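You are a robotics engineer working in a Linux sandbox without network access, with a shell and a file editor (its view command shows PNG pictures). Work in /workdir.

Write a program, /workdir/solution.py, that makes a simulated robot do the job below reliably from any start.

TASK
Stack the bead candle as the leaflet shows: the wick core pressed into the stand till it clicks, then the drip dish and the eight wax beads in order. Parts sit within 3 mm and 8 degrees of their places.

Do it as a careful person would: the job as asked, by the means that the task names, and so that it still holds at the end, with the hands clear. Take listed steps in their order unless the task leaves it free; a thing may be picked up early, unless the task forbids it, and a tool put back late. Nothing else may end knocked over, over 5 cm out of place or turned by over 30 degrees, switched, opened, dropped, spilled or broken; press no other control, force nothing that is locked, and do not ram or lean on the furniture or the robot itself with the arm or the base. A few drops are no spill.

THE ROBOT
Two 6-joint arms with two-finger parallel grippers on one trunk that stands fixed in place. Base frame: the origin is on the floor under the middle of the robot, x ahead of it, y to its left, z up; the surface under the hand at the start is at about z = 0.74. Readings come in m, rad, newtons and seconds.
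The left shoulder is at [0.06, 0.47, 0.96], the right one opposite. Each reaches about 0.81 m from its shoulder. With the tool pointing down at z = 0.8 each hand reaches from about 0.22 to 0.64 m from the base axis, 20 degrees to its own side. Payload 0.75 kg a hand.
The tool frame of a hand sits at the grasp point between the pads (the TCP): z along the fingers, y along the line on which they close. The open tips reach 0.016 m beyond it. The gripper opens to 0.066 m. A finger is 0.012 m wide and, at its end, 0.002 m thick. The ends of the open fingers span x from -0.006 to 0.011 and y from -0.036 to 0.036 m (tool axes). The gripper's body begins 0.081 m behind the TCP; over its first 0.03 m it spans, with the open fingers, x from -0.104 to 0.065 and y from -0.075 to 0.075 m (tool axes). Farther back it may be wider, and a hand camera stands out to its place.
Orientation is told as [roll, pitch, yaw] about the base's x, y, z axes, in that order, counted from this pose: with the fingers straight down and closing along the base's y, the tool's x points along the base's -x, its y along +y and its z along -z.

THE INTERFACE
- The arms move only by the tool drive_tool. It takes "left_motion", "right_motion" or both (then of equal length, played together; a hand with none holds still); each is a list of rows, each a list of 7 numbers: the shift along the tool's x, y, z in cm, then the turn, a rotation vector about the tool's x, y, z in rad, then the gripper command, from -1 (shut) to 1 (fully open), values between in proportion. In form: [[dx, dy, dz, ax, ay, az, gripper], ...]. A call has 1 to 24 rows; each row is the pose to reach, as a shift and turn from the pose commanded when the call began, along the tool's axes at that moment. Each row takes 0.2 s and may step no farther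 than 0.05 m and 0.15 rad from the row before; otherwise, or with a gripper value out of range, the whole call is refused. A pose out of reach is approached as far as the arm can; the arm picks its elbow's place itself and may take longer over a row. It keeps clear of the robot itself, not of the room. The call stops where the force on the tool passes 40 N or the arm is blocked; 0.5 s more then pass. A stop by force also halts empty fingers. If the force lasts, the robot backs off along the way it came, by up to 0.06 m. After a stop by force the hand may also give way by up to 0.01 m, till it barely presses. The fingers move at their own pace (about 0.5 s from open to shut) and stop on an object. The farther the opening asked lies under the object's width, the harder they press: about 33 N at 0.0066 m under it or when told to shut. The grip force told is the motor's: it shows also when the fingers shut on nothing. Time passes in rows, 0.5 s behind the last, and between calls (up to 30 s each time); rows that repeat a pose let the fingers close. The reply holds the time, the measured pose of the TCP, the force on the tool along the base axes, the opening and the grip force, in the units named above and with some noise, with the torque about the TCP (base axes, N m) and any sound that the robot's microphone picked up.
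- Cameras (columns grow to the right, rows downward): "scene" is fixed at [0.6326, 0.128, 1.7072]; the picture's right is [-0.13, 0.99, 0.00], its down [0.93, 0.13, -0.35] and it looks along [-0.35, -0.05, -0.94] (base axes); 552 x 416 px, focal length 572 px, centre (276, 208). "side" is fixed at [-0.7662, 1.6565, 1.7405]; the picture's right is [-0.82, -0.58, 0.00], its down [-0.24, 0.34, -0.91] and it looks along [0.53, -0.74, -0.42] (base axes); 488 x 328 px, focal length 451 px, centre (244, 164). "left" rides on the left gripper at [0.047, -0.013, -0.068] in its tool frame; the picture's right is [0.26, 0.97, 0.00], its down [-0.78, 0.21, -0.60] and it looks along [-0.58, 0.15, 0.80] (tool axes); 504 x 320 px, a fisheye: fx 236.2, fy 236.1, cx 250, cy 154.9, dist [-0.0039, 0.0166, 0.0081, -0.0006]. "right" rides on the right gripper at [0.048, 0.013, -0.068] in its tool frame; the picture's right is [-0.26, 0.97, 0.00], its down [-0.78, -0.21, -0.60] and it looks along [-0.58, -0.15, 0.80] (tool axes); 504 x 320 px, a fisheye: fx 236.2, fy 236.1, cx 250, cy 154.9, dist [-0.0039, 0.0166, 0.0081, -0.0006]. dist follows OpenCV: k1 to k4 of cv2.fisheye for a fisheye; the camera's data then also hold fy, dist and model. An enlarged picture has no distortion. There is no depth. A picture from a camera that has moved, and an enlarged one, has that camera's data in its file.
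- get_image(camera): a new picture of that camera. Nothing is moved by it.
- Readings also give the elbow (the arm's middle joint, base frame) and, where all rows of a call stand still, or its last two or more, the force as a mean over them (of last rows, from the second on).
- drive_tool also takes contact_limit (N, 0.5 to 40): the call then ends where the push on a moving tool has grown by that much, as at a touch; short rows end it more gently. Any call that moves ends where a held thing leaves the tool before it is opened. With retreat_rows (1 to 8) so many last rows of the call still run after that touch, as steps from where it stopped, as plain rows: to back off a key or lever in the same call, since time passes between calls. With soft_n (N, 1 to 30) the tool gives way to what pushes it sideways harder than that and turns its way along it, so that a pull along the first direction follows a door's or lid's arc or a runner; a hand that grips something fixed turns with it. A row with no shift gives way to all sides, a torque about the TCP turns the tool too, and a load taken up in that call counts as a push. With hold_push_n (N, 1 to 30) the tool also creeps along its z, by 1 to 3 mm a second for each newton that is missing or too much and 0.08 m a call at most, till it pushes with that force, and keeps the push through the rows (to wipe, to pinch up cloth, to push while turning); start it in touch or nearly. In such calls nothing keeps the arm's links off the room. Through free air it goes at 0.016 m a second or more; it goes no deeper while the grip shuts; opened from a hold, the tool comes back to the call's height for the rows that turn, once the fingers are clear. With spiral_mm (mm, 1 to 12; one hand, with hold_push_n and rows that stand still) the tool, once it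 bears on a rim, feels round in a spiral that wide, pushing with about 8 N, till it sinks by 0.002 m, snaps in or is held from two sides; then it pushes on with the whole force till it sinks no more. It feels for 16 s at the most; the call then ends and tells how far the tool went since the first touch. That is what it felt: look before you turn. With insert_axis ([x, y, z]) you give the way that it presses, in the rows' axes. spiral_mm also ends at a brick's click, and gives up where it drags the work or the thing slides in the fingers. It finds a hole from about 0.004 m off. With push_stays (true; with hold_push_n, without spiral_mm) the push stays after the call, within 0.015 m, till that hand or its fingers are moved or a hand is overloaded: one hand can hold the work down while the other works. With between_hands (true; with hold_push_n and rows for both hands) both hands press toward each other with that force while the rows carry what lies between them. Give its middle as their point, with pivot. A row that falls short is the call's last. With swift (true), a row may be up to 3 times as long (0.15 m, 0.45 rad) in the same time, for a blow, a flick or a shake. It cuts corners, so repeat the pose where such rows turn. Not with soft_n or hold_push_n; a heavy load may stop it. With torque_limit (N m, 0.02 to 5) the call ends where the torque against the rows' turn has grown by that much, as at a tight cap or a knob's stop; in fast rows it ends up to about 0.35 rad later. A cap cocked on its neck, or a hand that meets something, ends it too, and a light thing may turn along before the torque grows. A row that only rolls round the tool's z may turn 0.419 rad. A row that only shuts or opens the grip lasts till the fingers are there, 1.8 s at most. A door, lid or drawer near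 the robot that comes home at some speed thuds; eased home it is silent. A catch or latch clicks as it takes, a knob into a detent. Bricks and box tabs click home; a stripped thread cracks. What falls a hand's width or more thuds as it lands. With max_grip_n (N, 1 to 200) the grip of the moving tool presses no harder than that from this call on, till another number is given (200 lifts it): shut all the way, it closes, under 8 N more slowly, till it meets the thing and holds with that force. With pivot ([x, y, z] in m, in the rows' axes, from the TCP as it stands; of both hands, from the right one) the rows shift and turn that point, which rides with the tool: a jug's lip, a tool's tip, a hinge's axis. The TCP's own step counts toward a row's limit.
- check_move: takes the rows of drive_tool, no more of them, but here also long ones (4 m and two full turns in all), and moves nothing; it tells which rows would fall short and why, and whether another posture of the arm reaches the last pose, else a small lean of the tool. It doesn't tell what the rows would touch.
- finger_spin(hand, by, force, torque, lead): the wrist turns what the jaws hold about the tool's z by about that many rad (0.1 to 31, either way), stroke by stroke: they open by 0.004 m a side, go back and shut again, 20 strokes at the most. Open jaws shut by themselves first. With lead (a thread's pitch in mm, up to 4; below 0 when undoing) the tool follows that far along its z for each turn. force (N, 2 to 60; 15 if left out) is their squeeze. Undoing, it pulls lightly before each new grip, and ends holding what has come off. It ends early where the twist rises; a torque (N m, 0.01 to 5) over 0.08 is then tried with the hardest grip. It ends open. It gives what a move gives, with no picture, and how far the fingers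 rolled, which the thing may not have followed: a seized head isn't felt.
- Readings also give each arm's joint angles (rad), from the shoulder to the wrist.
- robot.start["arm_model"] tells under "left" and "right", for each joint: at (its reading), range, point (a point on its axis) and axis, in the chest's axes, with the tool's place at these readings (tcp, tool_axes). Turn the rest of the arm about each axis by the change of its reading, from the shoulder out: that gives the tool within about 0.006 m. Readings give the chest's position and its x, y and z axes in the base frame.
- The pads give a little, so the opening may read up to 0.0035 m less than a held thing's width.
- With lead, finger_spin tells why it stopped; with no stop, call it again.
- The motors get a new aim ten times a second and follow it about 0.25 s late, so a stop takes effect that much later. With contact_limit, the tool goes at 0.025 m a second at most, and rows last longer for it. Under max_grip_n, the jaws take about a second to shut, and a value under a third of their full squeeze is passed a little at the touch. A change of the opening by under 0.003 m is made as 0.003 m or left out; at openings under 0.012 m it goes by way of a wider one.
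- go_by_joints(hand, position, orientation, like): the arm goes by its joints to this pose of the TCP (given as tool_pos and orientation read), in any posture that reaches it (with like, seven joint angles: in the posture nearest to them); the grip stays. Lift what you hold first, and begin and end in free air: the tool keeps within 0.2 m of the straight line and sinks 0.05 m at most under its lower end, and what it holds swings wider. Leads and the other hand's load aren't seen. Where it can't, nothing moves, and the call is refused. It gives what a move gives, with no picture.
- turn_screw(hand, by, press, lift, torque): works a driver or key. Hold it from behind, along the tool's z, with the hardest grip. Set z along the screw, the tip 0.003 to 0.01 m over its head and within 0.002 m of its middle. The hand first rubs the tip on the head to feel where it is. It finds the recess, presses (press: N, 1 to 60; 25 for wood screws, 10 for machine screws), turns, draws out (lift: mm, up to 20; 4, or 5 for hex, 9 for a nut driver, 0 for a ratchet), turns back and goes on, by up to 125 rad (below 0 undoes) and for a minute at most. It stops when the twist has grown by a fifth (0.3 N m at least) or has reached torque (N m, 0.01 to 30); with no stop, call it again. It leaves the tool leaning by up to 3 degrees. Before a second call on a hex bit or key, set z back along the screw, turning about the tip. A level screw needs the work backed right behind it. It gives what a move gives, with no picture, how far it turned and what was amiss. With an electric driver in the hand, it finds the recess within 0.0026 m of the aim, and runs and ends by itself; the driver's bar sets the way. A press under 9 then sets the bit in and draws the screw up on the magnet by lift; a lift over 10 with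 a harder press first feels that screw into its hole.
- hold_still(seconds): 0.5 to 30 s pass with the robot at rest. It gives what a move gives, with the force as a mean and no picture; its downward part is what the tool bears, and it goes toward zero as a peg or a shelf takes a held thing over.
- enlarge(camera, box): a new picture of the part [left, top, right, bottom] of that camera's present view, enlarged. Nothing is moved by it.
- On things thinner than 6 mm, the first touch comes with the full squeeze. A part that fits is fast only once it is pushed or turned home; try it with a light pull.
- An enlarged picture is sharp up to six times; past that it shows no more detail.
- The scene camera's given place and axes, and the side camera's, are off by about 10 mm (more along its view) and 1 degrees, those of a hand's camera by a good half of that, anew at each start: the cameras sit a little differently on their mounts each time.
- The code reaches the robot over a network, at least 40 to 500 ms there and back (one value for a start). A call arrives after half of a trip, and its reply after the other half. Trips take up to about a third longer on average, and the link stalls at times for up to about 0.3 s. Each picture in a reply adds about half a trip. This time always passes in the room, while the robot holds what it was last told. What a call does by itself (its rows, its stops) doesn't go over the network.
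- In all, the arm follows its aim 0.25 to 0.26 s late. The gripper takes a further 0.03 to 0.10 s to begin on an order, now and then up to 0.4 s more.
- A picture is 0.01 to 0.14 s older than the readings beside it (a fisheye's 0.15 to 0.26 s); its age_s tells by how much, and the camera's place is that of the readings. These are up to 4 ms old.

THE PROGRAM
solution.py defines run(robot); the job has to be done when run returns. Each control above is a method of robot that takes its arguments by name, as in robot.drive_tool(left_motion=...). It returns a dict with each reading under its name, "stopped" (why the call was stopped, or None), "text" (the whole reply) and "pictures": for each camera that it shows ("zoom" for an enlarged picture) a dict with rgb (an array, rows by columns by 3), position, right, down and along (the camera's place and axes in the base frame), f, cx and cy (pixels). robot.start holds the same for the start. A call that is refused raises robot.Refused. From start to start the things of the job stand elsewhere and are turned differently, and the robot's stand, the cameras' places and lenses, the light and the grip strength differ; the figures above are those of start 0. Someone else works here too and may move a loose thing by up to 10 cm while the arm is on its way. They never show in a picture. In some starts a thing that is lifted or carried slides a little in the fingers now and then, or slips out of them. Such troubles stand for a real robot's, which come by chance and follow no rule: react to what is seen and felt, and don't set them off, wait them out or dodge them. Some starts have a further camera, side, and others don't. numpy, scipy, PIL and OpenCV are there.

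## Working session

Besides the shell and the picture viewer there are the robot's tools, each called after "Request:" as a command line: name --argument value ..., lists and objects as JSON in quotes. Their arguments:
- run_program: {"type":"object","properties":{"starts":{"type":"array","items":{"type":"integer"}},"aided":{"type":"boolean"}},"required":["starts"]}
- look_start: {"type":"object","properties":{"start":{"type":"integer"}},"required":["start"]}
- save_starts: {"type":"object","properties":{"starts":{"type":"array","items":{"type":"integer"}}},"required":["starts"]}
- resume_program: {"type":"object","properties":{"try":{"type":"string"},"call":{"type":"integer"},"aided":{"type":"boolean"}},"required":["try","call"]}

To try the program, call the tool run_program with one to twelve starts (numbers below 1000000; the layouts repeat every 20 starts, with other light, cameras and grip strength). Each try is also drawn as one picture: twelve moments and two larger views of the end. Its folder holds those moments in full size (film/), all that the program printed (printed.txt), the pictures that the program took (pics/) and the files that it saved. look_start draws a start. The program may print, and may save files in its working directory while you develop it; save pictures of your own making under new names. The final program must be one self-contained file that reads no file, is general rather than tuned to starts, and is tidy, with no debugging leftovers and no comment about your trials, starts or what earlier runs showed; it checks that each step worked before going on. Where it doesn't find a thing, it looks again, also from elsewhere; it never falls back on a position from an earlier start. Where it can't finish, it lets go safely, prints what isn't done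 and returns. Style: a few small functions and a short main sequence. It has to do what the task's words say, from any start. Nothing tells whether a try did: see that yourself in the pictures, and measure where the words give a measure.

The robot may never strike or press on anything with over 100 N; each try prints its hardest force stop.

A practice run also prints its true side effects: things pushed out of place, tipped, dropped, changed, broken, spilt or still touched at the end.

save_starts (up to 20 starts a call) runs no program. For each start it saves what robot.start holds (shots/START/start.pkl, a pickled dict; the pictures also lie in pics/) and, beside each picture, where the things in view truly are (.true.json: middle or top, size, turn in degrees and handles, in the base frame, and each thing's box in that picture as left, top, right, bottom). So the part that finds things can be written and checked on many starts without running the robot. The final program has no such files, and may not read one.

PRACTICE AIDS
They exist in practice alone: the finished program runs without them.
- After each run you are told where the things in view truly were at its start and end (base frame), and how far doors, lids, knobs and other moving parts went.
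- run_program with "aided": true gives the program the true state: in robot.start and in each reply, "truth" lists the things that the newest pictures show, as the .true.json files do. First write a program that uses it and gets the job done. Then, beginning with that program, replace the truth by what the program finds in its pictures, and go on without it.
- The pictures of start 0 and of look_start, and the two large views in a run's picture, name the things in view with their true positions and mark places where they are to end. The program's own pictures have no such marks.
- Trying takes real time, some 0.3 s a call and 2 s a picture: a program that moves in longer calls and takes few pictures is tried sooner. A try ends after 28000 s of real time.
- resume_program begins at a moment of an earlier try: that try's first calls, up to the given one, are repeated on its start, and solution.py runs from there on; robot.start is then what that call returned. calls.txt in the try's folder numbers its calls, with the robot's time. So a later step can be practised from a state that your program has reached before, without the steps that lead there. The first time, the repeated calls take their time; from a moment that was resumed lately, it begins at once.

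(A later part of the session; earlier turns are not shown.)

Request:
run_program --starts '[1000,1001,1002,1003,1004,1005,1006,1007,1008,1009]'

```text
start 1000: the program ran to its end; ended at 808 s after 702 calls; force stops 0; side effects: none; picture: runs/027_start1000/film.png
truly, at the start (base frame, m): iron candle stand middle [0.401, 0.089, 0.757], turned -95.0 degrees; drip dish middle [0.356, -0.075, 0.754], turned 70.0 degrees; fluted wax bead middle [0.411, 0.268, 0.757], turned -165.0 degrees; flat wax bead middle [0.393, 0.428, 0.754], turned -132.0 degrees; round wax bead middle [0.366, -0.228, 0.76], turned -77.0 degrees; six-sided wax bead middle [0.299, 0.415, 0.756], turned 7.0 degrees; drum wax bead middle [0.441, -0.133, 0.756], turned 143.0 degrees; flower wax bead middle [0.312, 0.228, 0.754], turned -28.0 degrees; cone wax bead middle [0.46, -0.013, 0.756], turned 10.0 degrees; small wax bead middle [0.34, 0.317, 0.755], turned 44.0 degrees; wick core middle [0.454, -0.209, 0.825], turned 89.0 degrees; core board middle [0.411, -0.132, 0.755], turned -91.0 degrees; bead board middle [0.379, 0.333, 0.744], turned -85.0 degrees; bead candle leaflet middle [0.646, 0.089, 0.873], turned -87.0 degrees
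truly, at the end (base frame, m): iron candle stand middle [0.401, 0.089, 0.757], turned -95.0 degrees; drip dish middle [0.401, 0.089, 0.779], turned 74.0 degrees; fluted wax bead middle [0.4, 0.089, 0.785], turned 174.0 degrees; flat wax bead middle [0.401, 0.089, 0.798], turned -177.0 degrees; round wax bead middle [0.401, 0.089, 0.814], turned -65.0 degrees; six-sided wax bead middle [0.401, 0.089, 0.832], turned -31.0 degrees; drum wax bead middle [0.401, 0.089, 0.846], turned 157.0 degrees; flower wax bead middle [0.4, 0.089, 0.858], turned -38.0 degrees; cone wax bead middle [0.401, 0.089, 0.872], turned -14.0 degrees; small wax bead middle [0.4, 0.089, 0.887], turned 19.0 degrees; wick core middle [0.401, 0.089, 0.832], turned 109.0 degrees; bead board middle [0.379, 0.333, 0.744], turned -85.0 degrees; teal t-shirt middle [0.573, 0.634, 0.79], its own corners (two of the hem, then the upper outer ends) [[0.673, 0.591, 0.746], [0.64, 0.609, 0.745], [0.67, 0.674, 0.775], [0.67, 0.659, 0.748]], the middle of its top edge [0.515, 0.656, 0.822], 12% lying open

start 1001: the program ran to its end; ended at 911 s after 772 calls; force stops 0; side effects: none; picture: runs/027_start1001/film.png
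truly, at the start (base frame, m): iron candle stand middle [0.495, 0.105, 0.757], turned 82.0 degrees; drip dish middle [0.428, -0.056, 0.754], turned 92.0 degrees; fluted wax bead middle [0.365, 0.196, 0.756], turned -4.0 degrees; flat wax bead middle [0.471, 0.41, 0.754], turned -69.0 degrees; round wax bead middle [0.522, -0.257, 0.755], turned 166.0 degrees; six-sided wax bead middle [0.395, 0.385, 0.756], turned 161.0 degrees; drum wax bead middle [0.364, -0.157, 0.756], turned -1.0 degrees; flower wax bead middle [0.483, 0.278, 0.754], turned 141.0 degrees; cone wax bead middle [0.351, -0.012, 0.755], turned -38.0 degrees; small wax bead middle [0.41, 0.32, 0.755], turned 34.0 degrees; wick core middle [0.485, -0.205, 0.825], turned 93.0 degrees; bead board middle [0.46, 0.303, 0.744], turned -91.0 degrees; bead candle leaflet middle [0.693, 0.06, 0.873], turned -83.0 degrees; core board middle [0.436, -0.133, 0.755], turned -87.0 degrees
truly, at the end (base frame, m): iron candle stand middle [0.495, 0.105, 0.757], turned 82.0 degrees; drip dish middle [0.496, 0.105, 0.779], turned 108.0 degrees; fluted wax bead middle [0.496, 0.105, 0.785], turned -57.0 degrees; flat wax bead middle [0.495, 0.105, 0.798], turned -102.0 degrees; round wax bead middle [0.496, 0.105, 0.814], turned 140.0 degrees; six-sided wax bead middle [0.495, 0.106, 0.832], turned 47.0 degrees; drum wax bead middle [0.495, 0.105, 0.846], turned 26.0 degrees; flower wax bead middle [0.495, 0.105, 0.858], turned 122.0 degrees; cone wax bead middle [0.495, 0.105, 0.872], turned 2.0 degrees; small wax bead middle [0.495, 0.105, 0.887], turned 13.0 degrees; wick core middle [0.495, 0.105, 0.832], turned 112.0 degrees; bead board middle [0.46, 0.303, 0.744], turned -91.0 degrees
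Trouble: the left hand lost sight of the six-sided

start 1002: the program ran to its end; ended at 993 s after 782 calls; force stops 0; side effects: none; picture: runs/027_start1002/film.png
truly, at the start (base frame, m): iron candle stand middle [0.461, 0.034, 0.757], turned -5.0 degrees; drip dish middle [0.361, -0.094, 0.754], turned 179.0 degrees; fluted wax bead middle [0.495, 0.199, 0.757], turned -112.0 degrees; flat wax bead middle [0.461, 0.378, 0.754], turned 173.0 degrees; round wax bead middle [0.398, -0.299, 0.76], turned 89.0 degrees; six-sided wax bead middle [0.371, 0.344, 0.756], turned 20.0 degrees; drum wax bead middle [0.473, -0.193, 0.756], turned -134.0 degrees; flower wax bead middle [0.384, 0.238, 0.754], turned -28.0 degrees; cone wax bead middle [0.491, -0.122, 0.758], turned 89.0 degrees; small wax bead middle [0.415, 0.134, 0.752], turned -104.0 degrees; wick core middle [0.487, -0.269, 0.825], turned 89.0 degrees; core board middle [0.443, -0.193, 0.755], turned -91.0 degrees; bead board middle [0.452, 0.261, 0.744], turned -82.0 degrees; bead candle leaflet middle [0.673, 0.089, 0.873], turned -89.0 degrees; folded teal t-shirt middle [0.679, -0.529, 0.769], turned -89.0 degrees; folded teal t-shirt middle [0.696, -0.524, 0.749], turned -91.0 degrees
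truly, at the end (base frame, m): iron candle stand middle [0.459, 0.033, 0.757], turned -5.0 degrees; drip dish middle [0.459, 0.033, 0.779], turned -177.0 degrees; fluted wax bead middle [0.46, 0.032, 0.785], turned -124.0 degrees; flat wax bead middle [0.46, 0.033, 0.798], turned 141.0 degrees; round wax bead middle [0.459, 0.033, 0.814], turned 110.0 degrees; six-sided wax bead middle [0.459, 0.034, 0.832], turned -14.0 degrees; drum wax bead middle [0.459, 0.034, 0.846], turned -112.0 degrees; flower wax bead middle [0.459, 0.033, 0.858], turned -38.0 degrees; cone wax bead middle [0.459, 0.033, 0.872], turned 104.0 degrees; small wax bead middle [0.46, 0.033, 0.887], turned -62.0 degrees; wick core middle [0.459, 0.033, 0.832], turned 115.0 degrees; bead board middle [0.452, 0.262, 0.744], turned -83.0 degrees; core board middle [0.442, -0.193, 0.755], turned -91.0 degrees; teal t-shirt middle [0.623, 0.584, 0.79], its own corners (two of the hem, then the upper outer ends) [[0.723, 0.541, 0.746], [0.69, 0.559, 0.745], [0.72, 0.624, 0.775], [0.72, 0.609, 0.748]], the middle of its top edge [0.565, 0.606, 0.822], 12% lying open

start 1003: the program ran to its end; ended at 1093 s after 733 calls; force stops 0; side effects: none; picture: runs/027_start1003/film.png
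truly, at the start (base frame, m): iron candle stand middle [0.488, 0.084, 0.757], turned -165.0 degrees; drip dish middle [0.372, -0.122, 0.754], turned 72.0 degrees; fluted wax bead middle [0.49, 0.229, 0.757], turned 90.0 degrees; flat wax bead middle [0.511, 0.343, 0.754], turned 176.0 degrees; round wax bead middle [0.367, -0.248, 0.755], turned -77.0 degrees; six-sided wax bead middle [0.361, 0.411, 0.756], turned -90.0 degrees; drum wax bead middle [0.349, -0.01, 0.756], turned -9.0 degrees; flower wax bead middle [0.372, 0.275, 0.754], turned 112.0 degrees; cone wax bead middle [0.456, -0.093, 0.758], turned -94.0 degrees; small wax bead middle [0.373, 0.204, 0.755], turned -25.0 degrees; wick core middle [0.466, -0.198, 0.825], turned 88.0 degrees; core board middle [0.423, -0.122, 0.755], turned -92.0 degrees; bead board middle [0.445, 0.305, 0.744], turned -90.0 degrees; bead candle leaflet middle [0.688, 0.084, 0.873], turned -91.0 degrees
truly, at the end (base frame, m): iron candle stand middle [0.488, 0.084, 0.757], turned -165.0 degrees; drip dish middle [0.487, 0.084, 0.779], turned 91.0 degrees; fluted wax bead middle [0.488, 0.084, 0.785], turned 72.0 degrees; flat wax bead middle [0.488, 0.084, 0.798], turned 151.0 degrees; round wax bead middle [0.488, 0.084, 0.814], turned 67.0 degrees; six-sided wax bead middle [0.488, 0.084, 0.832], turned -130.0 degrees; drum wax bead middle [0.488, 0.084, 0.846], turned 5.0 degrees; flower wax bead middle [0.488, 0.084, 0.858], turned 101.0 degrees; cone wax bead middle [0.488, 0.084, 0.872], turned -85.0 degrees; small wax bead middle [0.488, 0.084, 0.887], turned -26.0 degrees; wick core middle [0.488, 0.084, 0.832], turned 98.0 degrees; bead board middle [0.445, 0.305, 0.744], turned -90.0 degrees

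start 1004: the program ran to its end; ended at 724 s after 682 calls; force stops 0; side effects: none; picture: runs/027_start1004/film.png
truly, at the start (base frame, m): iron candle stand middle [0.349, 0.123, 0.757], turned -84.0 degrees; drip dish middle [0.326, -0.076, 0.754], turned -31.0 degrees; fluted wax bead middle [0.444, 0.25, 0.757], turned 39.0 degrees; flat wax bead middle [0.332, 0.246, 0.754], turned 178.0 degrees; round wax bead middle [0.297, -0.2, 0.755], turned -123.0 degrees; six-sided wax bead middle [0.36, 0.373, 0.756], turned -99.0 degrees; drum wax bead middle [0.463, -0.007, 0.756], turned 124.0 degrees; flower wax bead middle [0.4, 0.456, 0.754], turned -143.0 degrees; cone wax bead middle [0.309, 0.023, 0.758], turned 162.0 degrees; small wax bead middle [0.37, 0.311, 0.755], turned -64.0 degrees; wick core middle [0.44, -0.16, 0.825], turned 90.0 degrees; core board middle [0.395, -0.085, 0.755], turned -90.0 degrees; bead board middle [0.395, 0.355, 0.744], turned -90.0 degrees; bead candle leaflet middle [0.637, 0.163, 0.873], turned -83.0 degrees; folded teal t-shirt middle [0.629, -0.429, 0.769], turned -89.0 degrees; folded teal t-shirt middle [0.646, -0.424, 0.749], turned -91.0 degrees
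truly, at the end (base frame, m): iron candle stand middle [0.348, 0.123, 0.757], turned -84.0 degrees; drip dish middle [0.348, 0.123, 0.779], turned -19.0 degrees; fluted wax bead middle [0.348, 0.123, 0.785], turned 25.0 degrees; flat wax bead middle [0.348, 0.124, 0.798], turned 171.0 degrees; round wax bead middle [0.348, 0.124, 0.814], turned 98.0 degrees; six-sided wax bead middle [0.349, 0.124, 0.832], turned -133.0 degrees; drum wax bead middle [0.348, 0.124, 0.846], turned 140.0 degrees; flower wax bead middle [0.348, 0.124, 0.858], turned 171.0 degrees; cone wax bead middle [0.348, 0.123, 0.872], turned 167.0 degrees; small wax bead middle [0.349, 0.123, 0.887], turned -80.0 degrees; wick core middle [0.348, 0.123, 0.832], turned 112.0 degrees; bead board middle [0.395, 0.355, 0.744], turned -90.0 degrees; teal t-shirt middle [0.573, 0.684, 0.79], its own corners (two of the hem, then the upper outer ends) [[0.673, 0.641, 0.746], [0.64, 0.659, 0.745], [0.67, 0.724, 0.775], [0.67, 0.709, 0.748]], the middle of its top edge [0.515, 0.706, 0.822], 12% lying open

start 1005: the program ran to its end; ended at 869 s after 684 calls; force stops 0; side effects: none; picture: runs/027_start1005/film.png
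truly, at the start (base frame, m): iron candle stand middle [0.416, 0.174, 0.757], turned -149.0 degrees; drip dish middle [0.357, -0.009, 0.754], turned -44.0 degrees; fluted wax bead middle [0.45, 0.319, 0.757], turned 85.0 degrees; flat wax bead middle [0.417, 0.522, 0.752], turned 34.0 degrees; round wax bead middle [0.32, -0.189, 0.751], turned 172.0 degrees; six-sided wax bead middle [0.335, 0.526, 0.754], turned -68.0 degrees; drum wax bead middle [0.443, -0.04, 0.756], turned 90.0 degrees; flower wax bead middle [0.34, 0.394, 0.754], turned -154.0 degrees; cone wax bead middle [0.437, 0.053, 0.758], turned -97.0 degrees; small wax bead middle [0.453, 0.372, 0.755], turned 177.0 degrees; wick core middle [0.44, -0.11, 0.825], turned 90.0 degrees; core board middle [0.395, -0.035, 0.755], turned -90.0 degrees; bead board middle [0.412, 0.399, 0.744], turned -95.0 degrees; bead candle leaflet middle [0.642, 0.144, 0.873], turned -94.0 degrees
truly, at the end (base frame, m): iron candle stand middle [0.417, 0.175, 0.757], turned -149.0 degrees; drip dish middle [0.417, 0.174, 0.779], turned -25.0 degrees; fluted wax bead middle [0.416, 0.175, 0.785], turned 106.0 degrees; flat wax bead middle [0.417, 0.175, 0.798], turned -84.0 degrees; round wax bead middle [0.416, 0.175, 0.814], turned -158.0 degrees; six-sided wax bead middle [0.417, 0.175, 0.832], turned 170.0 degrees; drum wax bead middle [0.417, 0.175, 0.846], turned 104.0 degrees; flower wax bead middle [0.416, 0.175, 0.858], turned -179.0 degrees; cone wax bead middle [0.416, 0.175, 0.872], turned -138.0 degrees; small wax bead middle [0.416, 0.175, 0.887], turned 150.0 degrees; wick core middle [0.417, 0.175, 0.832], turned 106.0 degrees; bead board middle [0.412, 0.399, 0.744], turned -95.0 degrees

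start 1006: the program ran to its end; ended at 740 s after 711 calls; force stops 0; side effects: none; picture: runs/027_start1006/film.png
truly, at the start (base frame, m): iron candle stand middle [0.479, 0.052, 0.757], turned -78.0 degrees; drip dish middle [0.479, -0.159, 0.754], turned 90.0 degrees; fluted wax bead middle [0.555, 0.231, 0.757], turned 96.0 degrees; flat wax bead middle [0.558, 0.376, 0.752], turned 106.0 degrees; round wax bead middle [0.431, -0.302, 0.76], turned -171.0 degrees; six-sided wax bead middle [0.423, 0.268, 0.756], turned 176.0 degrees; drum wax bead middle [0.396, -0.078, 0.756], turned 95.0 degrees; flower wax bead middle [0.4, 0.185, 0.752], turned -3.0 degrees; cone wax bead middle [0.47, -0.077, 0.758], turned 18.0 degrees; small wax bead middle [0.462, 0.161, 0.755], turned -178.0 degrees; wick core middle [0.503, -0.259, 0.825], turned 95.0 degrees; core board middle [0.452, -0.188, 0.755], turned -85.0 degrees; bead board middle [0.495, 0.255, 0.744], turned -90.0 degrees
truly, at the end (base frame, m): iron candle stand middle [0.479, 0.051, 0.757], turned -78.0 degrees; drip dish middle [0.478, 0.051, 0.779], turned 99.0 degrees; fluted wax bead middle [0.478, 0.051, 0.785], turned 80.0 degrees; flat wax bead middle [0.478, 0.051, 0.798], turned -24.0 degrees; round wax bead middle [0.479, 0.051, 0.814], turned -139.0 degrees; six-sided wax bead middle [0.479, 0.051, 0.832], turned 157.0 degrees; drum wax bead middle [0.478, 0.051, 0.846], turned 94.0 degrees; flower wax bead middle [0.478, 0.052, 0.858], turned -47.0 degrees; cone wax bead middle [0.479, 0.052, 0.872], turned 25.0 degrees; small wax bead middle [0.479, 0.052, 0.887], turned 177.0 degrees; wick core middle [0.479, 0.051, 0.832], turned 127.0 degrees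; bead board middle [0.495, 0.255, 0.744], turned -90.0 degrees; core board middle [0.451, -0.187, 0.755], turned -86.0 degrees
Trouble: the right hand lost sight of the dish

start 1007: the program ran to its end; ended at 819 s after 713 calls; force stops 0; side effects: none; picture: runs/027_start1007/film.png
truly, at the start (base frame, m): iron candle stand middle [0.482, 0.093, 0.757], turned -16.0 degrees; drip dish middle [0.376, -0.032, 0.754], turned 26.0 degrees; fluted wax bead middle [0.47, 0.227, 0.757], turned 88.0 degrees; flat wax bead middle [0.432, 0.422, 0.753], turned 25.0 degrees; round wax bead middle [0.367, -0.164, 0.76], turned 43.0 degrees; six-sided wax bead middle [0.387, 0.351, 0.756], turned 88.0 degrees; drum wax bead middle [0.44, -0.109, 0.756], turned -168.0 degrees; flower wax bead middle [0.351, 0.264, 0.754], turned -33.0 degrees; cone wax bead middle [0.449, -0.046, 0.758], turned 100.0 degrees; small wax bead middle [0.444, 0.288, 0.755], turned -141.0 degrees; wick core middle [0.471, -0.191, 0.825], turned 100.0 degrees; core board middle [0.414, -0.125, 0.755], turned -80.0 degrees; bead board middle [0.427, 0.304, 0.744], turned -92.0 degrees
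truly, at the end (base frame, m): iron candle stand middle [0.482, 0.094, 0.757], turned -16.0 degrees; drip dish middle [0.482, 0.093, 0.779], turned 44.0 degrees; fluted wax bead middle [0.482, 0.094, 0.785], turned 77.0 degrees; flat wax bead middle [0.482, 0.094, 0.798], turned -143.0 degrees; round wax bead middle [0.482, 0.094, 0.814], turned 49.0 degrees; six-sided wax bead middle [0.482, 0.094, 0.832], turned 105.0 degrees; drum wax bead middle [0.482, 0.094, 0.846], turned -172.0 degrees; flower wax bead middle [0.482, 0.094, 0.858], turned -41.0 degrees; cone wax bead middle [0.483, 0.093, 0.872], turned 95.0 degrees; small wax bead middle [0.482, 0.094, 0.887], turned -159.0 degrees; wick core middle [0.482, 0.094, 0.832], turned 122.0 degrees; bead board middle [0.427, 0.304, 0.744], turned -92.0 degrees
Trouble: the left hand lost sight of the flat

start 1008: the program ran to its end; ended at 738 s after 711 calls; force stops 0; side effects: none; picture: runs/027_start1008/film.png
truly, at the start (base frame, m): iron candle stand middle [0.373, 0.016, 0.757], turned -84.0 degrees; drip dish middle [0.345, -0.101, 0.754], turned 98.0 degrees; fluted wax bead middle [0.444, 0.14, 0.757], turned -121.0 degrees; flat wax bead middle [0.415, 0.286, 0.754], turned -161.0 degrees; round wax bead middle [0.303, -0.248, 0.756], turned 104.0 degrees; six-sided wax bead middle [0.298, 0.329, 0.756], turned -129.0 degrees; drum wax bead middle [0.421, -0.124, 0.756], turned 149.0 degrees; flower wax bead middle [0.336, 0.261, 0.754], turned -87.0 degrees; cone wax bead middle [0.481, -0.062, 0.756], turned 95.0 degrees; small wax bead middle [0.367, 0.137, 0.755], turned 11.0 degrees; wick core middle [0.448, -0.257, 0.825], turned 92.0 degrees; core board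 middle [0.4, -0.184, 0.755], turned -88.0 degrees; bead board middle [0.367, 0.245, 0.744], turned -82.0 degrees; bead candle leaflet middle [0.639, 0.034, 0.873], turned -83.0 degrees
truly, at the end (base frame, m): iron candle stand middle [0.373, 0.016, 0.757], turned -84.0 degrees; drip dish middle [0.373, 0.017, 0.779], turned 103.0 degrees; fluted wax bead middle [0.373, 0.017, 0.785], turned -137.0 degrees; flat wax bead middle [0.373, 0.016, 0.798], turned 171.0 degrees; round wax bead middle [0.373, 0.016, 0.814], turned -9.0 degrees; six-sided wax bead middle [0.373, 0.017, 0.832], turned -147.0 degrees; drum wax bead middle [0.373, 0.016, 0.846], turned 162.0 degrees; flower wax bead middle [0.373, 0.017, 0.858], turned -103.0 degrees; cone wax bead middle [0.373, 0.016, 0.872], turned 83.0 degrees; small wax bead middle [0.373, 0.017, 0.887], turned 4.0 degrees; wick core middle [0.373, 0.016, 0.832], turned 123.0 degrees; bead board middle [0.367, 0.245, 0.744], turned -82.0 degrees; teal t-shirt middle [0.573, 0.584, 0.79], its own corners (two of the hem, then the upper outer ends) [[0.672, 0.541, 0.746], [0.64, 0.56, 0.745], [0.67, 0.624, 0.775], [0.67, 0.609, 0.748]], the middle of its top edge [0.514, 0.606, 0.822], 12% lying open; core board middle [0.399, -0.185, 0.755], turned -87.0 degrees; washing basket middle [0.57, 0.59, 0.782], turned -90.0 degrees

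start 1009: the program ran to its end; ended at 888 s after 702 calls; force stops 0; side effects: none; picture: runs/027_start1009/film.png
truly, at the start (base frame, m): iron candle stand middle [0.484, 0.078, 0.757], turned 105.0 degrees; drip dish middle [0.356, -0.132, 0.754], turned -144.0 degrees; fluted wax bead middle [0.465, 0.194, 0.757], turned 176.0 degrees; flat wax bead middle [0.543, 0.192, 0.752], turned 1.0 degrees; round wax bead middle [0.42, -0.286, 0.751], turned -41.0 degrees; six-sided wax bead middle [0.372, 0.356, 0.756], turned -152.0 degrees; drum wax bead middle [0.539, -0.255, 0.747], turned 23.0 degrees; flower wax bead middle [0.4, 0.257, 0.754], turned 90.0 degrees; cone wax bead middle [0.483, -0.062, 0.758], turned -139.0 degrees; small wax bead middle [0.45, 0.285, 0.755], turned -97.0 degrees; wick core middle [0.464, -0.207, 0.825], turned 87.0 degrees; core board middle [0.422, -0.13, 0.755], turned -93.0 degrees; bead board middle [0.445, 0.305, 0.744], turned -90.0 degrees
truly, at the end (base frame, m): iron candle stand middle [0.484, 0.079, 0.757], turned 105.0 degrees; drip dish middle [0.484, 0.079, 0.779], turned -130.0 degrees; fluted wax bead middle [0.483, 0.079, 0.785], turned 168.0 degrees; flat wax bead middle [0.483, 0.079, 0.798], turned -23.0 degrees; round wax bead middle [0.483, 0.079, 0.814], turned -15.0 degrees; six-sided wax bead middle [0.483, 0.079, 0.832], turned -134.0 degrees; drum wax bead middle [0.484, 0.078, 0.846], turned 51.0 degrees; flower wax bead middle [0.484, 0.078, 0.858], turned 81.0 degrees; cone wax bead middle [0.484, 0.079, 0.872], turned -128.0 degrees; small wax bead middle [0.484, 0.078, 0.887], turned -114.0 degrees; wick core middle [0.484, 0.079, 0.832], turned 102.0 degrees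; bead board middle [0.445, 0.305, 0.744], turned -90.0 degrees
Trouble: the right hand lost sight of the dish
```

```bash
cd /workdir && ls runs | tail -15 && ls runs/027_start1001 && wc -l solution.py
```

```text
026_start123
026_start130
026_start146
026_start156
026_start192
027_start1000
027_start1001
027_start1002
027_start1003
027_start1004
027_start1005
027_start1006
027_start1007
027_start1008
027_start1009
calls.txt
film
film.png
pics
printed.txt
solution.py
1115 solution.py
```

View /workdir/runs/027_start1001/film.png

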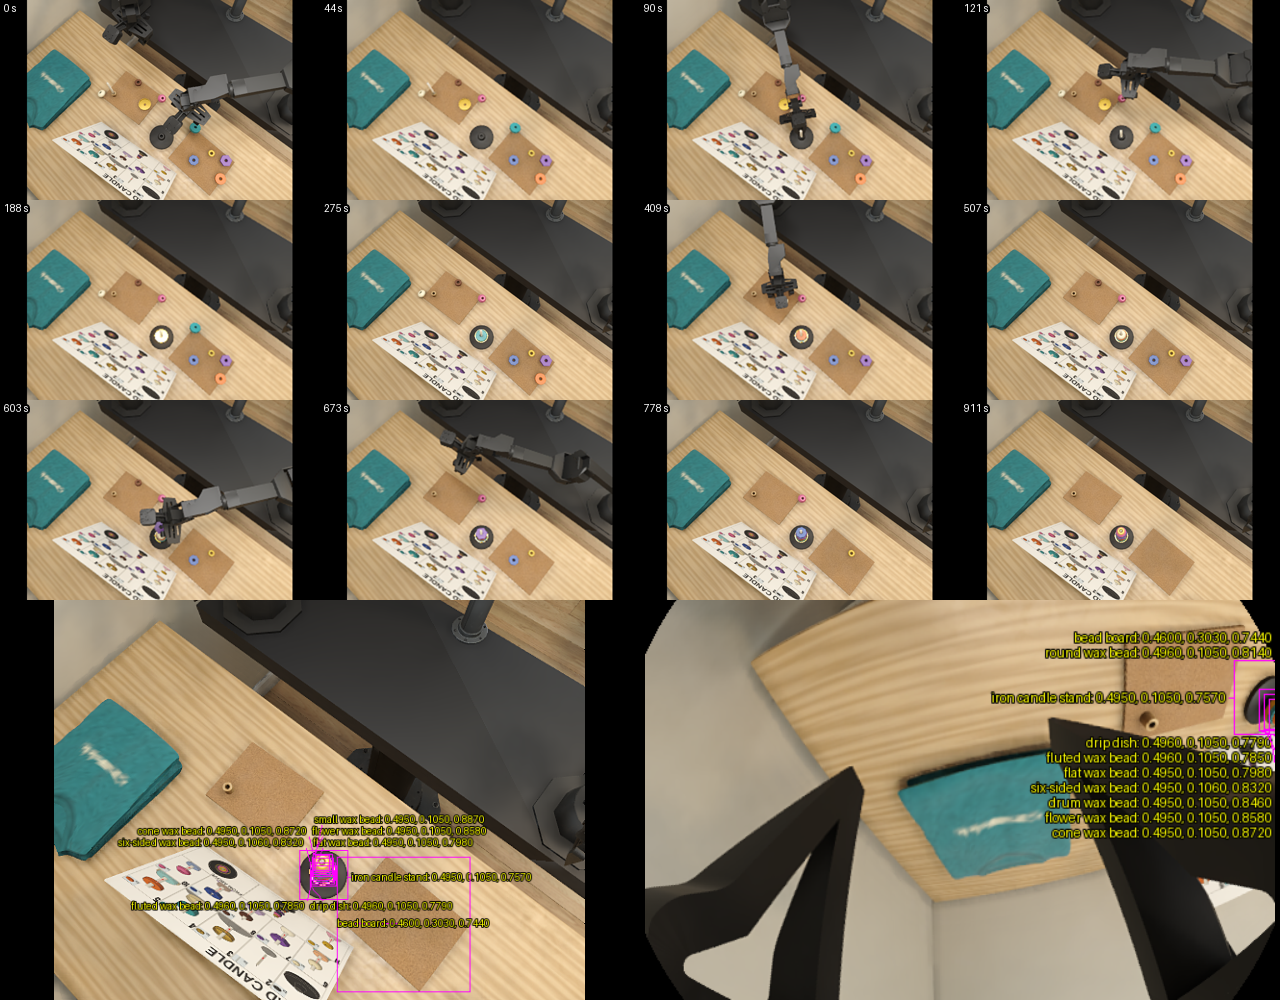

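Request:
run_program --starts '[1010,1011,1012,1013,1014,1015,1016,1017,1018,1019]'

```text
start 1010: the program ran to its end; ended at 1112 s after 879 calls; force stops 0; side effects: none; picture: runs/028_start1010/film.png
truly, at the start (base frame, m): iron candle stand middle [0.346, 0.033, 0.757], turned -87.0 degrees; drip dish middle [0.355, -0.14, 0.754], turned 90.0 degrees; fluted wax bead middle [0.43, 0.208, 0.757], turned 13.0 degrees; flat wax bead middle [0.378, 0.372, 0.754], turned 26.0 degrees; round wax bead middle [0.347, -0.274, 0.76], turned 69.0 degrees; six-sided wax bead middle [0.299, 0.335, 0.756], turned 81.0 degrees; drum wax bead middle [0.456, -0.151, 0.756], turned 63.0 degrees; flower wax bead middle [0.33, 0.141, 0.754], turned -6.0 degrees; cone wax bead middle [0.332, -0.06, 0.755], turned -3.0 degrees; small wax bead middle [0.494, 0.135, 0.746], turned 5.0 degrees; wick core middle [0.44, -0.26, 0.825], turned 90.0 degrees; core board middle [0.395, -0.185, 0.755], turned -90.0 degrees; bead board middle [0.359, 0.256, 0.744], turned -78.0 degrees; bead candle leaflet middle [0.639, 0.051, 0.873], turned -87.0 degrees
truly, at the end (base frame, m): iron candle stand middle [0.346, 0.033, 0.757], turned -87.0 degrees; drip dish middle [0.346, 0.033, 0.779], turned 108.0 degrees; fluted wax bead middle [0.346, 0.033, 0.785], turned -8.0 degrees; flat wax bead middle [0.346, 0.033, 0.798], turned -12.0 degrees; round wax bead middle [0.346, 0.033, 0.814], turned 94.0 degrees; six-sided wax bead middle [0.346, 0.033, 0.832], turned 93.0 degrees; drum wax bead middle [0.346, 0.033, 0.846], turned 78.0 degrees; flower wax bead middle [0.346, 0.033, 0.858], turned -12.0 degrees; cone wax bead middle [0.346, 0.033, 0.872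], turned 7.0 degrees; small wax bead middle [0.346, 0.033, 0.887], turned -14.0 degrees; wick core middle [0.346, 0.033, 0.832], turned 124.0 degrees; bead board middle [0.359, 0.258, 0.744], turned -79.0 degrees; teal t-shirt middle [0.573, 0.584, 0.79], its own corners (two of the hem, then the upper outer ends) [[0.672, 0.541, 0.746], [0.64, 0.56, 0.745], [0.67, 0.624, 0.775], [0.67, 0.609, 0.748]], the middle of its top edge [0.514, 0.606, 0.822], 12% lying open; core board middle [0.395, -0.185, 0.755], turned -90.0 degrees; washing basket middle [0.57, 0.59, 0.782], turned -90.0 degrees
Trouble: the core missed its hole
Trouble: stopped in row 6 (left hand): the held thing left the tool; the commanded pose is now the measured one

start 1011: the program ran to its end; ended at 879 s after 746 calls; force stops 0; side effects: none; picture: runs/028_start1011/film.png
truly, at the start (base frame, m): iron candle stand middle [0.336, 0.102, 0.757], turned -87.0 degrees; drip dish middle [0.305, -0.09, 0.754], turned 90.0 degrees; fluted wax bead middle [0.388, 0.238, 0.757], turned 86.0 degrees; flat wax bead middle [0.315, 0.426, 0.754], turned -101.0 degrees; round wax bead middle [0.379, -0.267, 0.753], turned 16.0 degrees; six-sided wax bead middle [0.284, 0.357, 0.756], turned 94.0 degrees; drum wax bead middle [0.41, -0.135, 0.756], turned -171.0 degrees; flower wax bead middle [0.313, 0.221, 0.754], turned -49.0 degrees; cone wax bead middle [0.273, -0.024, 0.758], turned 169.0 degrees; small wax bead middle [0.41, 0.432, 0.753], turned 159.0 degrees; wick core middle [0.39, -0.21, 0.825], turned 90.0 degrees; core board middle [0.345, -0.135, 0.755], turned -90.0 degrees; bead candle leaflet middle [0.595, 0.129, 0.873], turned -88.0 degrees; bead board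 middle [0.349, 0.317, 0.744], turned -94.0 degrees; folded teal t-shirt middle [0.579, -0.479, 0.769], turned -89.0 degrees; folded teal t-shirt middle [0.596, -0.474, 0.749], turned -91.0 degrees
truly, at the end (base frame, m): iron candle stand middle [0.336, 0.102, 0.757], turned -87.0 degrees; drip dish middle [0.336, 0.102, 0.779], turned 101.0 degrees; fluted wax bead middle [0.337, 0.101, 0.785], turned 68.0 degrees; flat wax bead middle [0.336, 0.101, 0.798], turned 171.0 degrees; round wax bead middle [0.336, 0.102, 0.814], turned -132.0 degrees; six-sided wax bead middle [0.336, 0.102, 0.832], turned 155.0 degrees; drum wax bead middle [0.336, 0.101, 0.846], turned -146.0 degrees; flower wax bead middle [0.336, 0.102, 0.858], turned -60.0 degrees; cone wax bead middle [0.336, 0.101, 0.872], turned 142.0 degrees; small wax bead middle [0.336, 0.102, 0.887], turned 6.0 degrees; wick core middle [0.336, 0.102, 0.832], turned 114.0 degrees; bead board middle [0.349, 0.317, 0.744], turned -94.0 degrees; teal t-shirt middle [0.524, 0.634, 0.79], its own corners (two of the hem, then the upper outer ends) [[0.623, 0.591, 0.746], [0.59, 0.61, 0.745], [0.62, 0.674, 0.775], [0.62, 0.659, 0.748]], the middle of its top edge [0.465, 0.656, 0.822], 12% lying open; folded teal t-shirt middle [0.579, -0.479, 0.769], turned -89.0 degrees; washing basket middle [0.52, 0.64, 0.782], turned -90.0 degrees; folded teal t-shirt middle [0.596, -0.474, 0.749], turned -91.0 degrees
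Trouble: stopped in row 5 (right hand): the held thing left the tool; the commanded pose is now the measured one

start 1012: the program ran to its end; ended at 800 s after 742 calls; force stops 0; side effects: none; picture: runs/028_start1012/film.png
truly, at the start (base frame, m): iron candle stand middle [0.339, 0.006, 0.757], turned -16.0 degrees; drip dish middle [0.313, -0.166, 0.754], turned 107.0 degrees; fluted wax bead middle [0.405, 0.135, 0.757], turned 10.0 degrees; flat wax bead middle [0.426, 0.284, 0.754], turned 91.0 degrees; round wax bead middle [0.375, -0.294, 0.76], turned 114.0 degrees; six-sided wax bead middle [0.335, 0.275, 0.756], turned 68.0 degrees; drum wax bead middle [0.435, -0.245, 0.756], turned 90.0 degrees; flower wax bead middle [0.307, 0.155, 0.754], turned -130.0 degrees; cone wax bead middle [0.407, -0.108, 0.754], turned -120.0 degrees; small wax bead middle [0.43, 0.21, 0.755], turned 91.0 degrees; wick core middle [0.431, -0.315, 0.825], turned 90.0 degrees; bead board middle [0.382, 0.207, 0.744], turned -89.0 degrees; bead candle leaflet middle [0.635, 0.053, 0.873], turned -85.0 degrees; core board middle [0.387, -0.239, 0.755], turned -90.0 degrees; folded teal t-shirt middle [0.629, -0.579, 0.769], turned -89.0 degrees; folded teal t-shirt middle [0.646, -0.574, 0.749], turned -91.0 degrees
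truly, at the end (base frame, m): iron candle stand middle [0.339, 0.005, 0.757], turned -16.0 degrees; drip dish middle [0.338, 0.005, 0.779], turned 115.0 degrees; fluted wax bead middle [0.338, 0.005, 0.785], turned -11.0 degrees; flat wax bead middle [0.338, 0.005, 0.798], turned 51.0 degrees; round wax bead middle [0.338, 0.005, 0.814], turned 147.0 degrees; six-sided wax bead middle [0.338, 0.005, 0.832], turned 92.0 degrees; drum wax bead middle [0.339, 0.005, 0.846], turned 115.0 degrees; flower wax bead middle [0.339, 0.005, 0.858], turned -136.0 degrees; cone wax bead middle [0.338, 0.005, 0.872], turned -136.0 degrees; small wax bead middle [0.339, 0.005, 0.887], turned 66.0 degrees; wick core middle [0.339, 0.005, 0.832], turned 139.0 degrees; core board middle [0.387, -0.24, 0.755], turned -90.0 degrees; teal t-shirt middle [0.573, 0.534, 0.79], its own corners (two of the hem, then the upper outer ends) [[0.673, 0.491, 0.746], [0.64, 0.509, 0.745], [0.67, 0.574, 0.775], [0.67, 0.559, 0.748]], the middle of its top edge [0.515, 0.556, 0.822], 12% lying open; bead board middle [0.383, 0.207, 0.744], turned -89.0 degrees; washing basket middle [0.57, 0.54, 0.782], turned -90.0 degrees

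start 1013: the program ran to its end; ended at 801 s after 688 calls; force stops 0; side effects: none; picture: runs/028_start1013/film.png
truly, at the start (base frame, m): iron candle stand middle [0.464, 0.066, 0.757], turned 84.0 degrees; drip dish middle [0.399, -0.148, 0.754], turned -145.0 degrees; fluted wax bead middle [0.481, 0.181, 0.755], turned 161.0 degrees; flat wax bead middle [0.511, 0.398, 0.754], turned 2.0 degrees; round wax bead middle [0.338, -0.279, 0.751], turned -70.0 degrees; six-sided wax bead middle [0.392, 0.33, 0.756], turned 100.0 degrees; drum wax bead middle [0.507, -0.095, 0.756], turned -35.0 degrees; flower wax bead middle [0.368, 0.247, 0.754], turned -73.0 degrees; cone wax bead middle [0.352, -0.017, 0.755], turned -18.0 degrees; small wax bead middle [0.412, 0.414, 0.755], turned 97.0 degrees; wick core middle [0.49, -0.21, 0.825], turned 90.0 degrees; core board middle [0.445, -0.135, 0.755], turned -90.0 degrees; bead board middle [0.445, 0.305, 0.744], turned -90.0 degrees; bead candle leaflet middle [0.688, 0.106, 0.873], turned -80.0 degrees
truly, at the end (base frame, m): iron candle stand middle [0.463, 0.066, 0.757], turned 84.0 degrees; drip dish middle [0.463, 0.066, 0.779], turned -135.0 degrees; fluted wax bead middle [0.463, 0.066, 0.785], turned -164.0 degrees; flat wax bead middle [0.463, 0.066, 0.798], turned -35.0 degrees; round wax bead middle [0.463, 0.066, 0.814], turned -88.0 degrees; six-sided wax bead middle [0.463, 0.066, 0.832], turned 43.0 degrees; drum wax bead middle [0.463, 0.066, 0.846], turned -20.0 degrees; flower wax bead middle [0.463, 0.066, 0.858], turned -80.0 degrees; cone wax bead middle [0.463, 0.066, 0.872], turned 0.0 degrees; small wax bead middle [0.463, 0.066, 0.887], turned 55.0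 degrees; wick core middle [0.463, 0.066, 0.832], turned 113.0 degrees; bead board middle [0.445, 0.305, 0.744], turned -90.0 degrees

start 1014: the program ran to its end; ended at 829 s after 735 calls; force stops 0; side effects: none; picture: runs/028_start1014/film.png
truly, at the start (base frame, m): iron candle stand middle [0.391, 0.139, 0.757], turned -95.0 degrees; drip dish middle [0.444, 0.038, 0.753], turned 3.0 degrees; fluted wax bead middle [0.428, 0.25, 0.757], turned -155.0 degrees; flat wax bead middle [0.325, 0.27, 0.754], turned -46.0 degrees; round wax bead middle [0.344, -0.239, 0.751], turned -10.0 degrees; six-sided wax bead middle [0.307, 0.478, 0.753], turned 1.0 degrees; drum wax bead middle [0.439, -0.042, 0.756], turned 153.0 degrees; flower wax bead middle [0.303, 0.373, 0.753], turned 70.0 degrees; cone wax bead middle [0.371, 0.042, 0.755], turned 65.0 degrees; small wax bead middle [0.444, 0.353, 0.755], turned 89.0 degrees; wick core middle [0.44, -0.16, 0.825], turned 90.0 degrees; core board middle [0.395, -0.085, 0.755], turned -90.0 degrees; bead board middle [0.396, 0.352, 0.744], turned -91.0 degrees; bead candle leaflet middle [0.62, 0.079, 0.873], turned -94.0 degrees
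truly, at the end (base frame, m): iron candle stand middle [0.391, 0.138, 0.757], turned -95.0 degrees; drip dish middle [0.391, 0.138, 0.779], turned -20.0 degrees; fluted wax bead middle [0.391, 0.138, 0.785], turned -167.0 degrees; flat wax bead middle [0.391, 0.138, 0.798], turned -54.0 degrees; round wax bead middle [0.391, 0.138, 0.814], turned 12.0 degrees; six-sided wax bead middle [0.39, 0.138, 0.832], turned -140.0 degrees; drum wax bead middle [0.391, 0.138, 0.846], turned 161.0 degrees; flower wax bead middle [0.391, 0.138, 0.858], turned 30.0 degrees; cone wax bead middle [0.391, 0.138, 0.872], turned 51.0 degrees; small wax bead middle [0.391, 0.138, 0.887], turned 59.0 degrees; wick core middle [0.391, 0.138, 0.832], turned 109.0 degrees; bead board middle [0.396, 0.352, 0.744], turned -91.0 degrees; teal t-shirt middle [0.573, 0.684, 0.79], its own corners (two of the hem, then the upper outer ends) [[0.673, 0.641, 0.746], [0.64, 0.659, 0.745], [0.67, 0.724, 0.775], [0.67, 0.709, 0.748]], the middle of its top edge [0.515, 0.706, 0.822], 12% lying open

start 1015: the program ran to its end; ended at 1002 s after 729 calls; force stops 0; side effects: none; picture: runs/028_start1015/film.png
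truly, at the start (base frame, m): iron candle stand middle [0.488, 0.094, 0.757], turned -114.0 degrees; drip dish middle [0.351, -0.033, 0.754], turned -88.0 degrees; fluted wax bead middle [0.458, 0.405, 0.757], turned 109.0 degrees; flat wax bead middle [0.542, 0.414, 0.752], turned 102.0 degrees; round wax bead middle [0.394, -0.289, 0.751], turned -42.0 degrees; six-sided wax bead middle [0.361, 0.335, 0.756], turned -26.0 degrees; drum wax bead middle [0.443, -0.147, 0.756], turned -164.0 degrees; flower wax bead middle [0.369, 0.186, 0.753], turned -131.0 degrees; cone wax bead middle [0.487, -0.07, 0.758], turned 77.0 degrees; small wax bead middle [0.477, 0.326, 0.755], turned -115.0 degrees; wick core middle [0.477, -0.201, 0.825], turned 88.0 degrees; core board middle [0.434, -0.125, 0.755], turned -92.0 degrees; bead board middle [0.445, 0.305, 0.744], turned -90.0 degrees; bead candle leaflet middle [0.692, 0.124, 0.873], turned -87.0 degrees
truly, at the end (base frame, m): iron candle stand middle [0.488, 0.094, 0.757], turned -114.0 degrees; drip dish middle [0.487, 0.095, 0.779], turned -68.0 degrees; fluted wax bead middle [0.487, 0.095, 0.785], turned 72.0 degrees; flat wax bead middle [0.487, 0.095, 0.798], turned 67.0 degrees; round wax bead middle [0.487, 0.094, 0.814], turned -20.0 degrees; six-sided wax bead middle [0.487, 0.095, 0.832], turned -10.0 degrees; drum wax bead middle [0.487, 0.094, 0.846], turned -153.0 degrees; flower wax bead middle [0.487, 0.095, 0.858], turned -94.0 degrees; cone wax bead middle [0.488, 0.094, 0.872], turned 97.0 degrees; small wax bead middle [0.488, 0.095, 0.887], turned -147.0 degrees; wick core middle [0.488, 0.094, 0.832], turned 86.0 degrees; bead board middle [0.443, 0.306, 0.744], turned -90.0 degrees
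Trouble: the left hand lost sight of the cone

start 1016: the program ran to its end; ended at 938 s after 715 calls; force stops 0; side effects: none; picture: runs/028_start1016/film.png
truly, at the start (base frame, m): iron candle stand middle [0.433, 0.089, 0.757], turned -88.0 degrees; drip dish middle [0.416, -0.027, 0.754], turned 27.0 degrees; fluted wax bead middle [0.515, 0.195, 0.757], turned 26.0 degrees; flat wax bead middle [0.5, 0.426, 0.752], turned 128.0 degrees; round wax bead middle [0.416, -0.287, 0.751], turned 22.0 degrees; six-sided wax bead middle [0.417, 0.389, 0.756], turned 88.0 degrees; drum wax bead middle [0.35, -0.12, 0.754], turned 100.0 degrees; flower wax bead middle [0.405, 0.196, 0.754], turned -66.0 degrees; cone wax bead middle [0.496, -0.028, 0.758], turned -109.0 degrees; small wax bead middle [0.505, 0.305, 0.755], turned 91.0 degrees; wick core middle [0.49, -0.21, 0.825], turned 90.0 degrees; core board middle [0.445, -0.135, 0.755], turned -90.0 degrees; bead board middle [0.457, 0.302, 0.744], turned -89.0 degrees; bead candle leaflet middle [0.687, 0.147, 0.873], turned -91.0 degrees
truly, at the end (base frame, m): iron candle stand middle [0.433, 0.089, 0.757], turned -88.0 degrees; drip dish middle [0.434, 0.089, 0.779], turned 34.0 degrees; fluted wax bead middle [0.434, 0.089, 0.785], turned 12.0 degrees; flat wax bead middle [0.433, 0.089, 0.798], turned -16.0 degrees; round wax bead middle [0.433, 0.089, 0.814], turned 56.0 degrees; six-sided wax bead middle [0.433, 0.09, 0.832], turned 50.0 degrees; drum wax bead middle [0.433, 0.089, 0.846], turned -12.0 degrees; flower wax bead middle [0.433, 0.089, 0.858], turned -72.0 degrees; cone wax bead middle [0.433, 0.089, 0.872], turned -97.0 degrees; small wax bead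 middle [0.433, 0.089, 0.887], turned 65.0 degrees; wick core middle [0.433, 0.089, 0.832], turned 118.0 degrees; bead board middle [0.457, 0.302, 0.744], turned -89.0 degrees

start 1017: the program ran to its end; ended at 810 s after 735 calls; force stops 0; side effects: none; picture: runs/028_start1017/film.png
truly, at the start (base frame, m): iron candle stand middle [0.422, 0.115, 0.757], turned 98.0 degrees; drip dish middle [0.307, -0.1, 0.754], turned 8.0 degrees; fluted wax bead middle [0.441, 0.241, 0.754], turned -172.0 degrees; flat wax bead middle [0.323, 0.254, 0.754], turned -112.0 degrees; round wax bead middle [0.38, -0.116, 0.76], turned -180.0 degrees; six-sided wax bead middle [0.294, 0.423, 0.755], turned -164.0 degrees; drum wax bead middle [0.44, -0.097, 0.756], turned 85.0 degrees; flower wax bead middle [0.368, 0.471, 0.754], turned 105.0 degrees; cone wax bead middle [0.446, -0.02, 0.758], turned 85.0 degrees; small wax bead middle [0.443, 0.406, 0.755], turned -38.0 degrees; wick core middle [0.431, -0.167, 0.825], turned 85.0 degrees; core board middle [0.392, -0.088, 0.755], turned -95.0 degrees; bead candle leaflet middle [0.617, 0.157, 0.873], turned -86.0 degrees; bead board middle [0.391, 0.363, 0.744], turned -86.0 degrees
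truly, at the end (base frame, m): iron candle stand middle [0.422, 0.116, 0.757], turned 98.0 degrees; drip dish middle [0.422, 0.116, 0.779], turned 31.0 degrees; fluted wax bead middle [0.422, 0.116, 0.785], turned -138.0 degrees; flat wax bead middle [0.422, 0.116, 0.798], turned -117.0 degrees; round wax bead middle [0.422, 0.116, 0.814], turned -170.0 degrees; six-sided wax bead middle [0.422, 0.116, 0.832], turned 166.0 degrees; drum wax bead middle [0.422, 0.116, 0.846], turned 100.0 degrees; flower wax bead middle [0.422, 0.116, 0.858], turned 56.0 degrees; cone wax bead middle [0.422, 0.117, 0.872], turned 98.0 degrees; small wax bead middle [0.422, 0.116, 0.887], turned -75.0 degrees; wick core middle [0.422, 0.116, 0.832], turned 99.0 degrees; bead board middle [0.391, 0.363, 0.744], turned -86.0 degrees; teal t-shirt middle [0.573, 0.684, 0.79], its own corners (two of the hem, then the upper outer ends) [[0.673, 0.641, 0.746], [0.64, 0.659, 0.745], [0.67, 0.724, 0.775], [0.67, 0.709, 0.748]], the middle of its top edge [0.515, 0.706, 0.822], 12% lying open

start 1018: the program ran to its end; ended at 909 s after 810 calls; force stops 0; side effects: none; picture: runs/028_start1018/film.png
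truly, at the start (base frame, m): iron candle stand middle [0.445, 0.085, 0.757], turned -90.0 degrees; drip dish middle [0.495, -0.145, 0.754], turned -77.0 degrees; fluted wax bead middle [0.505, 0.22, 0.757], turned -166.0 degrees; flat wax bead middle [0.359, 0.19, 0.753], turned -120.0 degrees; round wax bead middle [0.351, -0.173, 0.756], turned -3.0 degrees; six-sided wax bead middle [0.403, 0.35, 0.756], turned 90.0 degrees; drum wax bead middle [0.403, -0.009, 0.754], turned 169.0 degrees; flower wax bead middle [0.501, 0.317, 0.754], turned 167.0 degrees; cone wax bead middle [0.498, -0.033, 0.758], turned -4.0 degrees; small wax bead middle [0.424, 0.185, 0.753], turned -178.0 degrees; wick core middle [0.496, -0.203, 0.825], turned 90.0 degrees; core board middle [0.45, -0.128, 0.755], turned -90.0 degrees; bead board middle [0.445, 0.305, 0.744], turned -90.0 degrees; bead candle leaflet middle [0.67, 0.05, 0.873], turned -86.0 degrees; folded teal t-shirt middle [0.679, -0.479, 0.769], turned -89.0 degrees; folded teal t-shirt middle [0.696, -0.474, 0.749], turned -91.0 degrees
truly, at the end (base frame, m): iron candle stand middle [0.445, 0.085, 0.757], turned -90.0 degrees; drip dish middle [0.445, 0.085, 0.779], turned -59.0 degrees; fluted wax bead middle [0.445, 0.085, 0.785], turned 177.0 degrees; flat wax bead middle [0.444, 0.085, 0.798], turned -40.0 degrees; round wax bead middle [0.444, 0.085, 0.814], turned -119.0 degrees; six-sided wax bead middle [0.445, 0.085, 0.832], turned 103.0 degrees; drum wax bead middle [0.445, 0.085, 0.846], turned 133.0 degrees; flower wax bead middle [0.445, 0.085, 0.858], turned 142.0 degrees; cone wax bead middle [0.445, 0.085, 0.872], turned 7.0 degrees; small wax bead middle [0.445, 0.085, 0.887], turned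 -132.0 degrees; wick core middle [0.445, 0.085, 0.832], turned 117.0 degrees; bead board middle [0.445, 0.306, 0.744], turned -90.0 degrees
Trouble: the left arm fell short

start 1019: the program ran to its end; ended at 792 s after 727 calls; force stops 0; side effects: none; picture: runs/028_start1019/film.png
truly, at the start (base frame, m): iron candle stand middle [0.429, 0.028, 0.757], turned -101.0 degrees; drip dish middle [0.373, -0.155, 0.754], turned -154.0 degrees; fluted wax bead middle [0.491, 0.205, 0.757], turned -56.0 degrees; flat wax bead middle [0.497, 0.364, 0.754], turned -77.0 degrees; round wax bead middle [0.389, -0.269, 0.76], turned 175.0 degrees; six-sided wax bead middle [0.36, 0.282, 0.756], turned 94.0 degrees; drum wax bead middle [0.514, -0.168, 0.756], turned -88.0 degrees; flower wax bead middle [0.402, 0.141, 0.753], turned 26.0 degrees; cone wax bead middle [0.378, -0.079, 0.758], turned -98.0 degrees; small wax bead middle [0.362, 0.217, 0.755], turned 120.0 degrees; wick core middle [0.49, -0.26, 0.825], turned 90.0 degrees; core board middle [0.445, -0.185, 0.755], turned -90.0 degrees; bead board middle [0.443, 0.263, 0.744], turned -87.0 degrees
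truly, at the end (base frame, m): iron candle stand middle [0.429, 0.028, 0.757], turned -101.0 degrees; drip dish middle [0.428, 0.028, 0.779], turned -145.0 degrees; fluted wax bead middle [0.429, 0.028, 0.785], turned -77.0 degrees; flat wax bead middle [0.428, 0.028, 0.798], turned -116.0 degrees; round wax bead middle [0.428, 0.028, 0.814], turned -167.0 degrees; six-sided wax bead middle [0.428, 0.028, 0.832], turned 38.0 degrees; drum wax bead middle [0.428, 0.028, 0.846], turned -68.0 degrees; flower wax bead middle [0.429, 0.028, 0.858], turned 58.0 degrees; cone wax bead middle [0.428, 0.027, 0.872], turned -94.0 degrees; small wax bead middle [0.429, 0.028, 0.887], turned 109.0 degrees; wick core middle [0.429, 0.028, 0.832], turned 123.0 degrees; bead board middle [0.443, 0.263, 0.744], turned -87.0 degrees; core board middle [0.445, -0.185, 0.755], turned -90.0 degrees
Trouble: the fingers did not get round the flat
```

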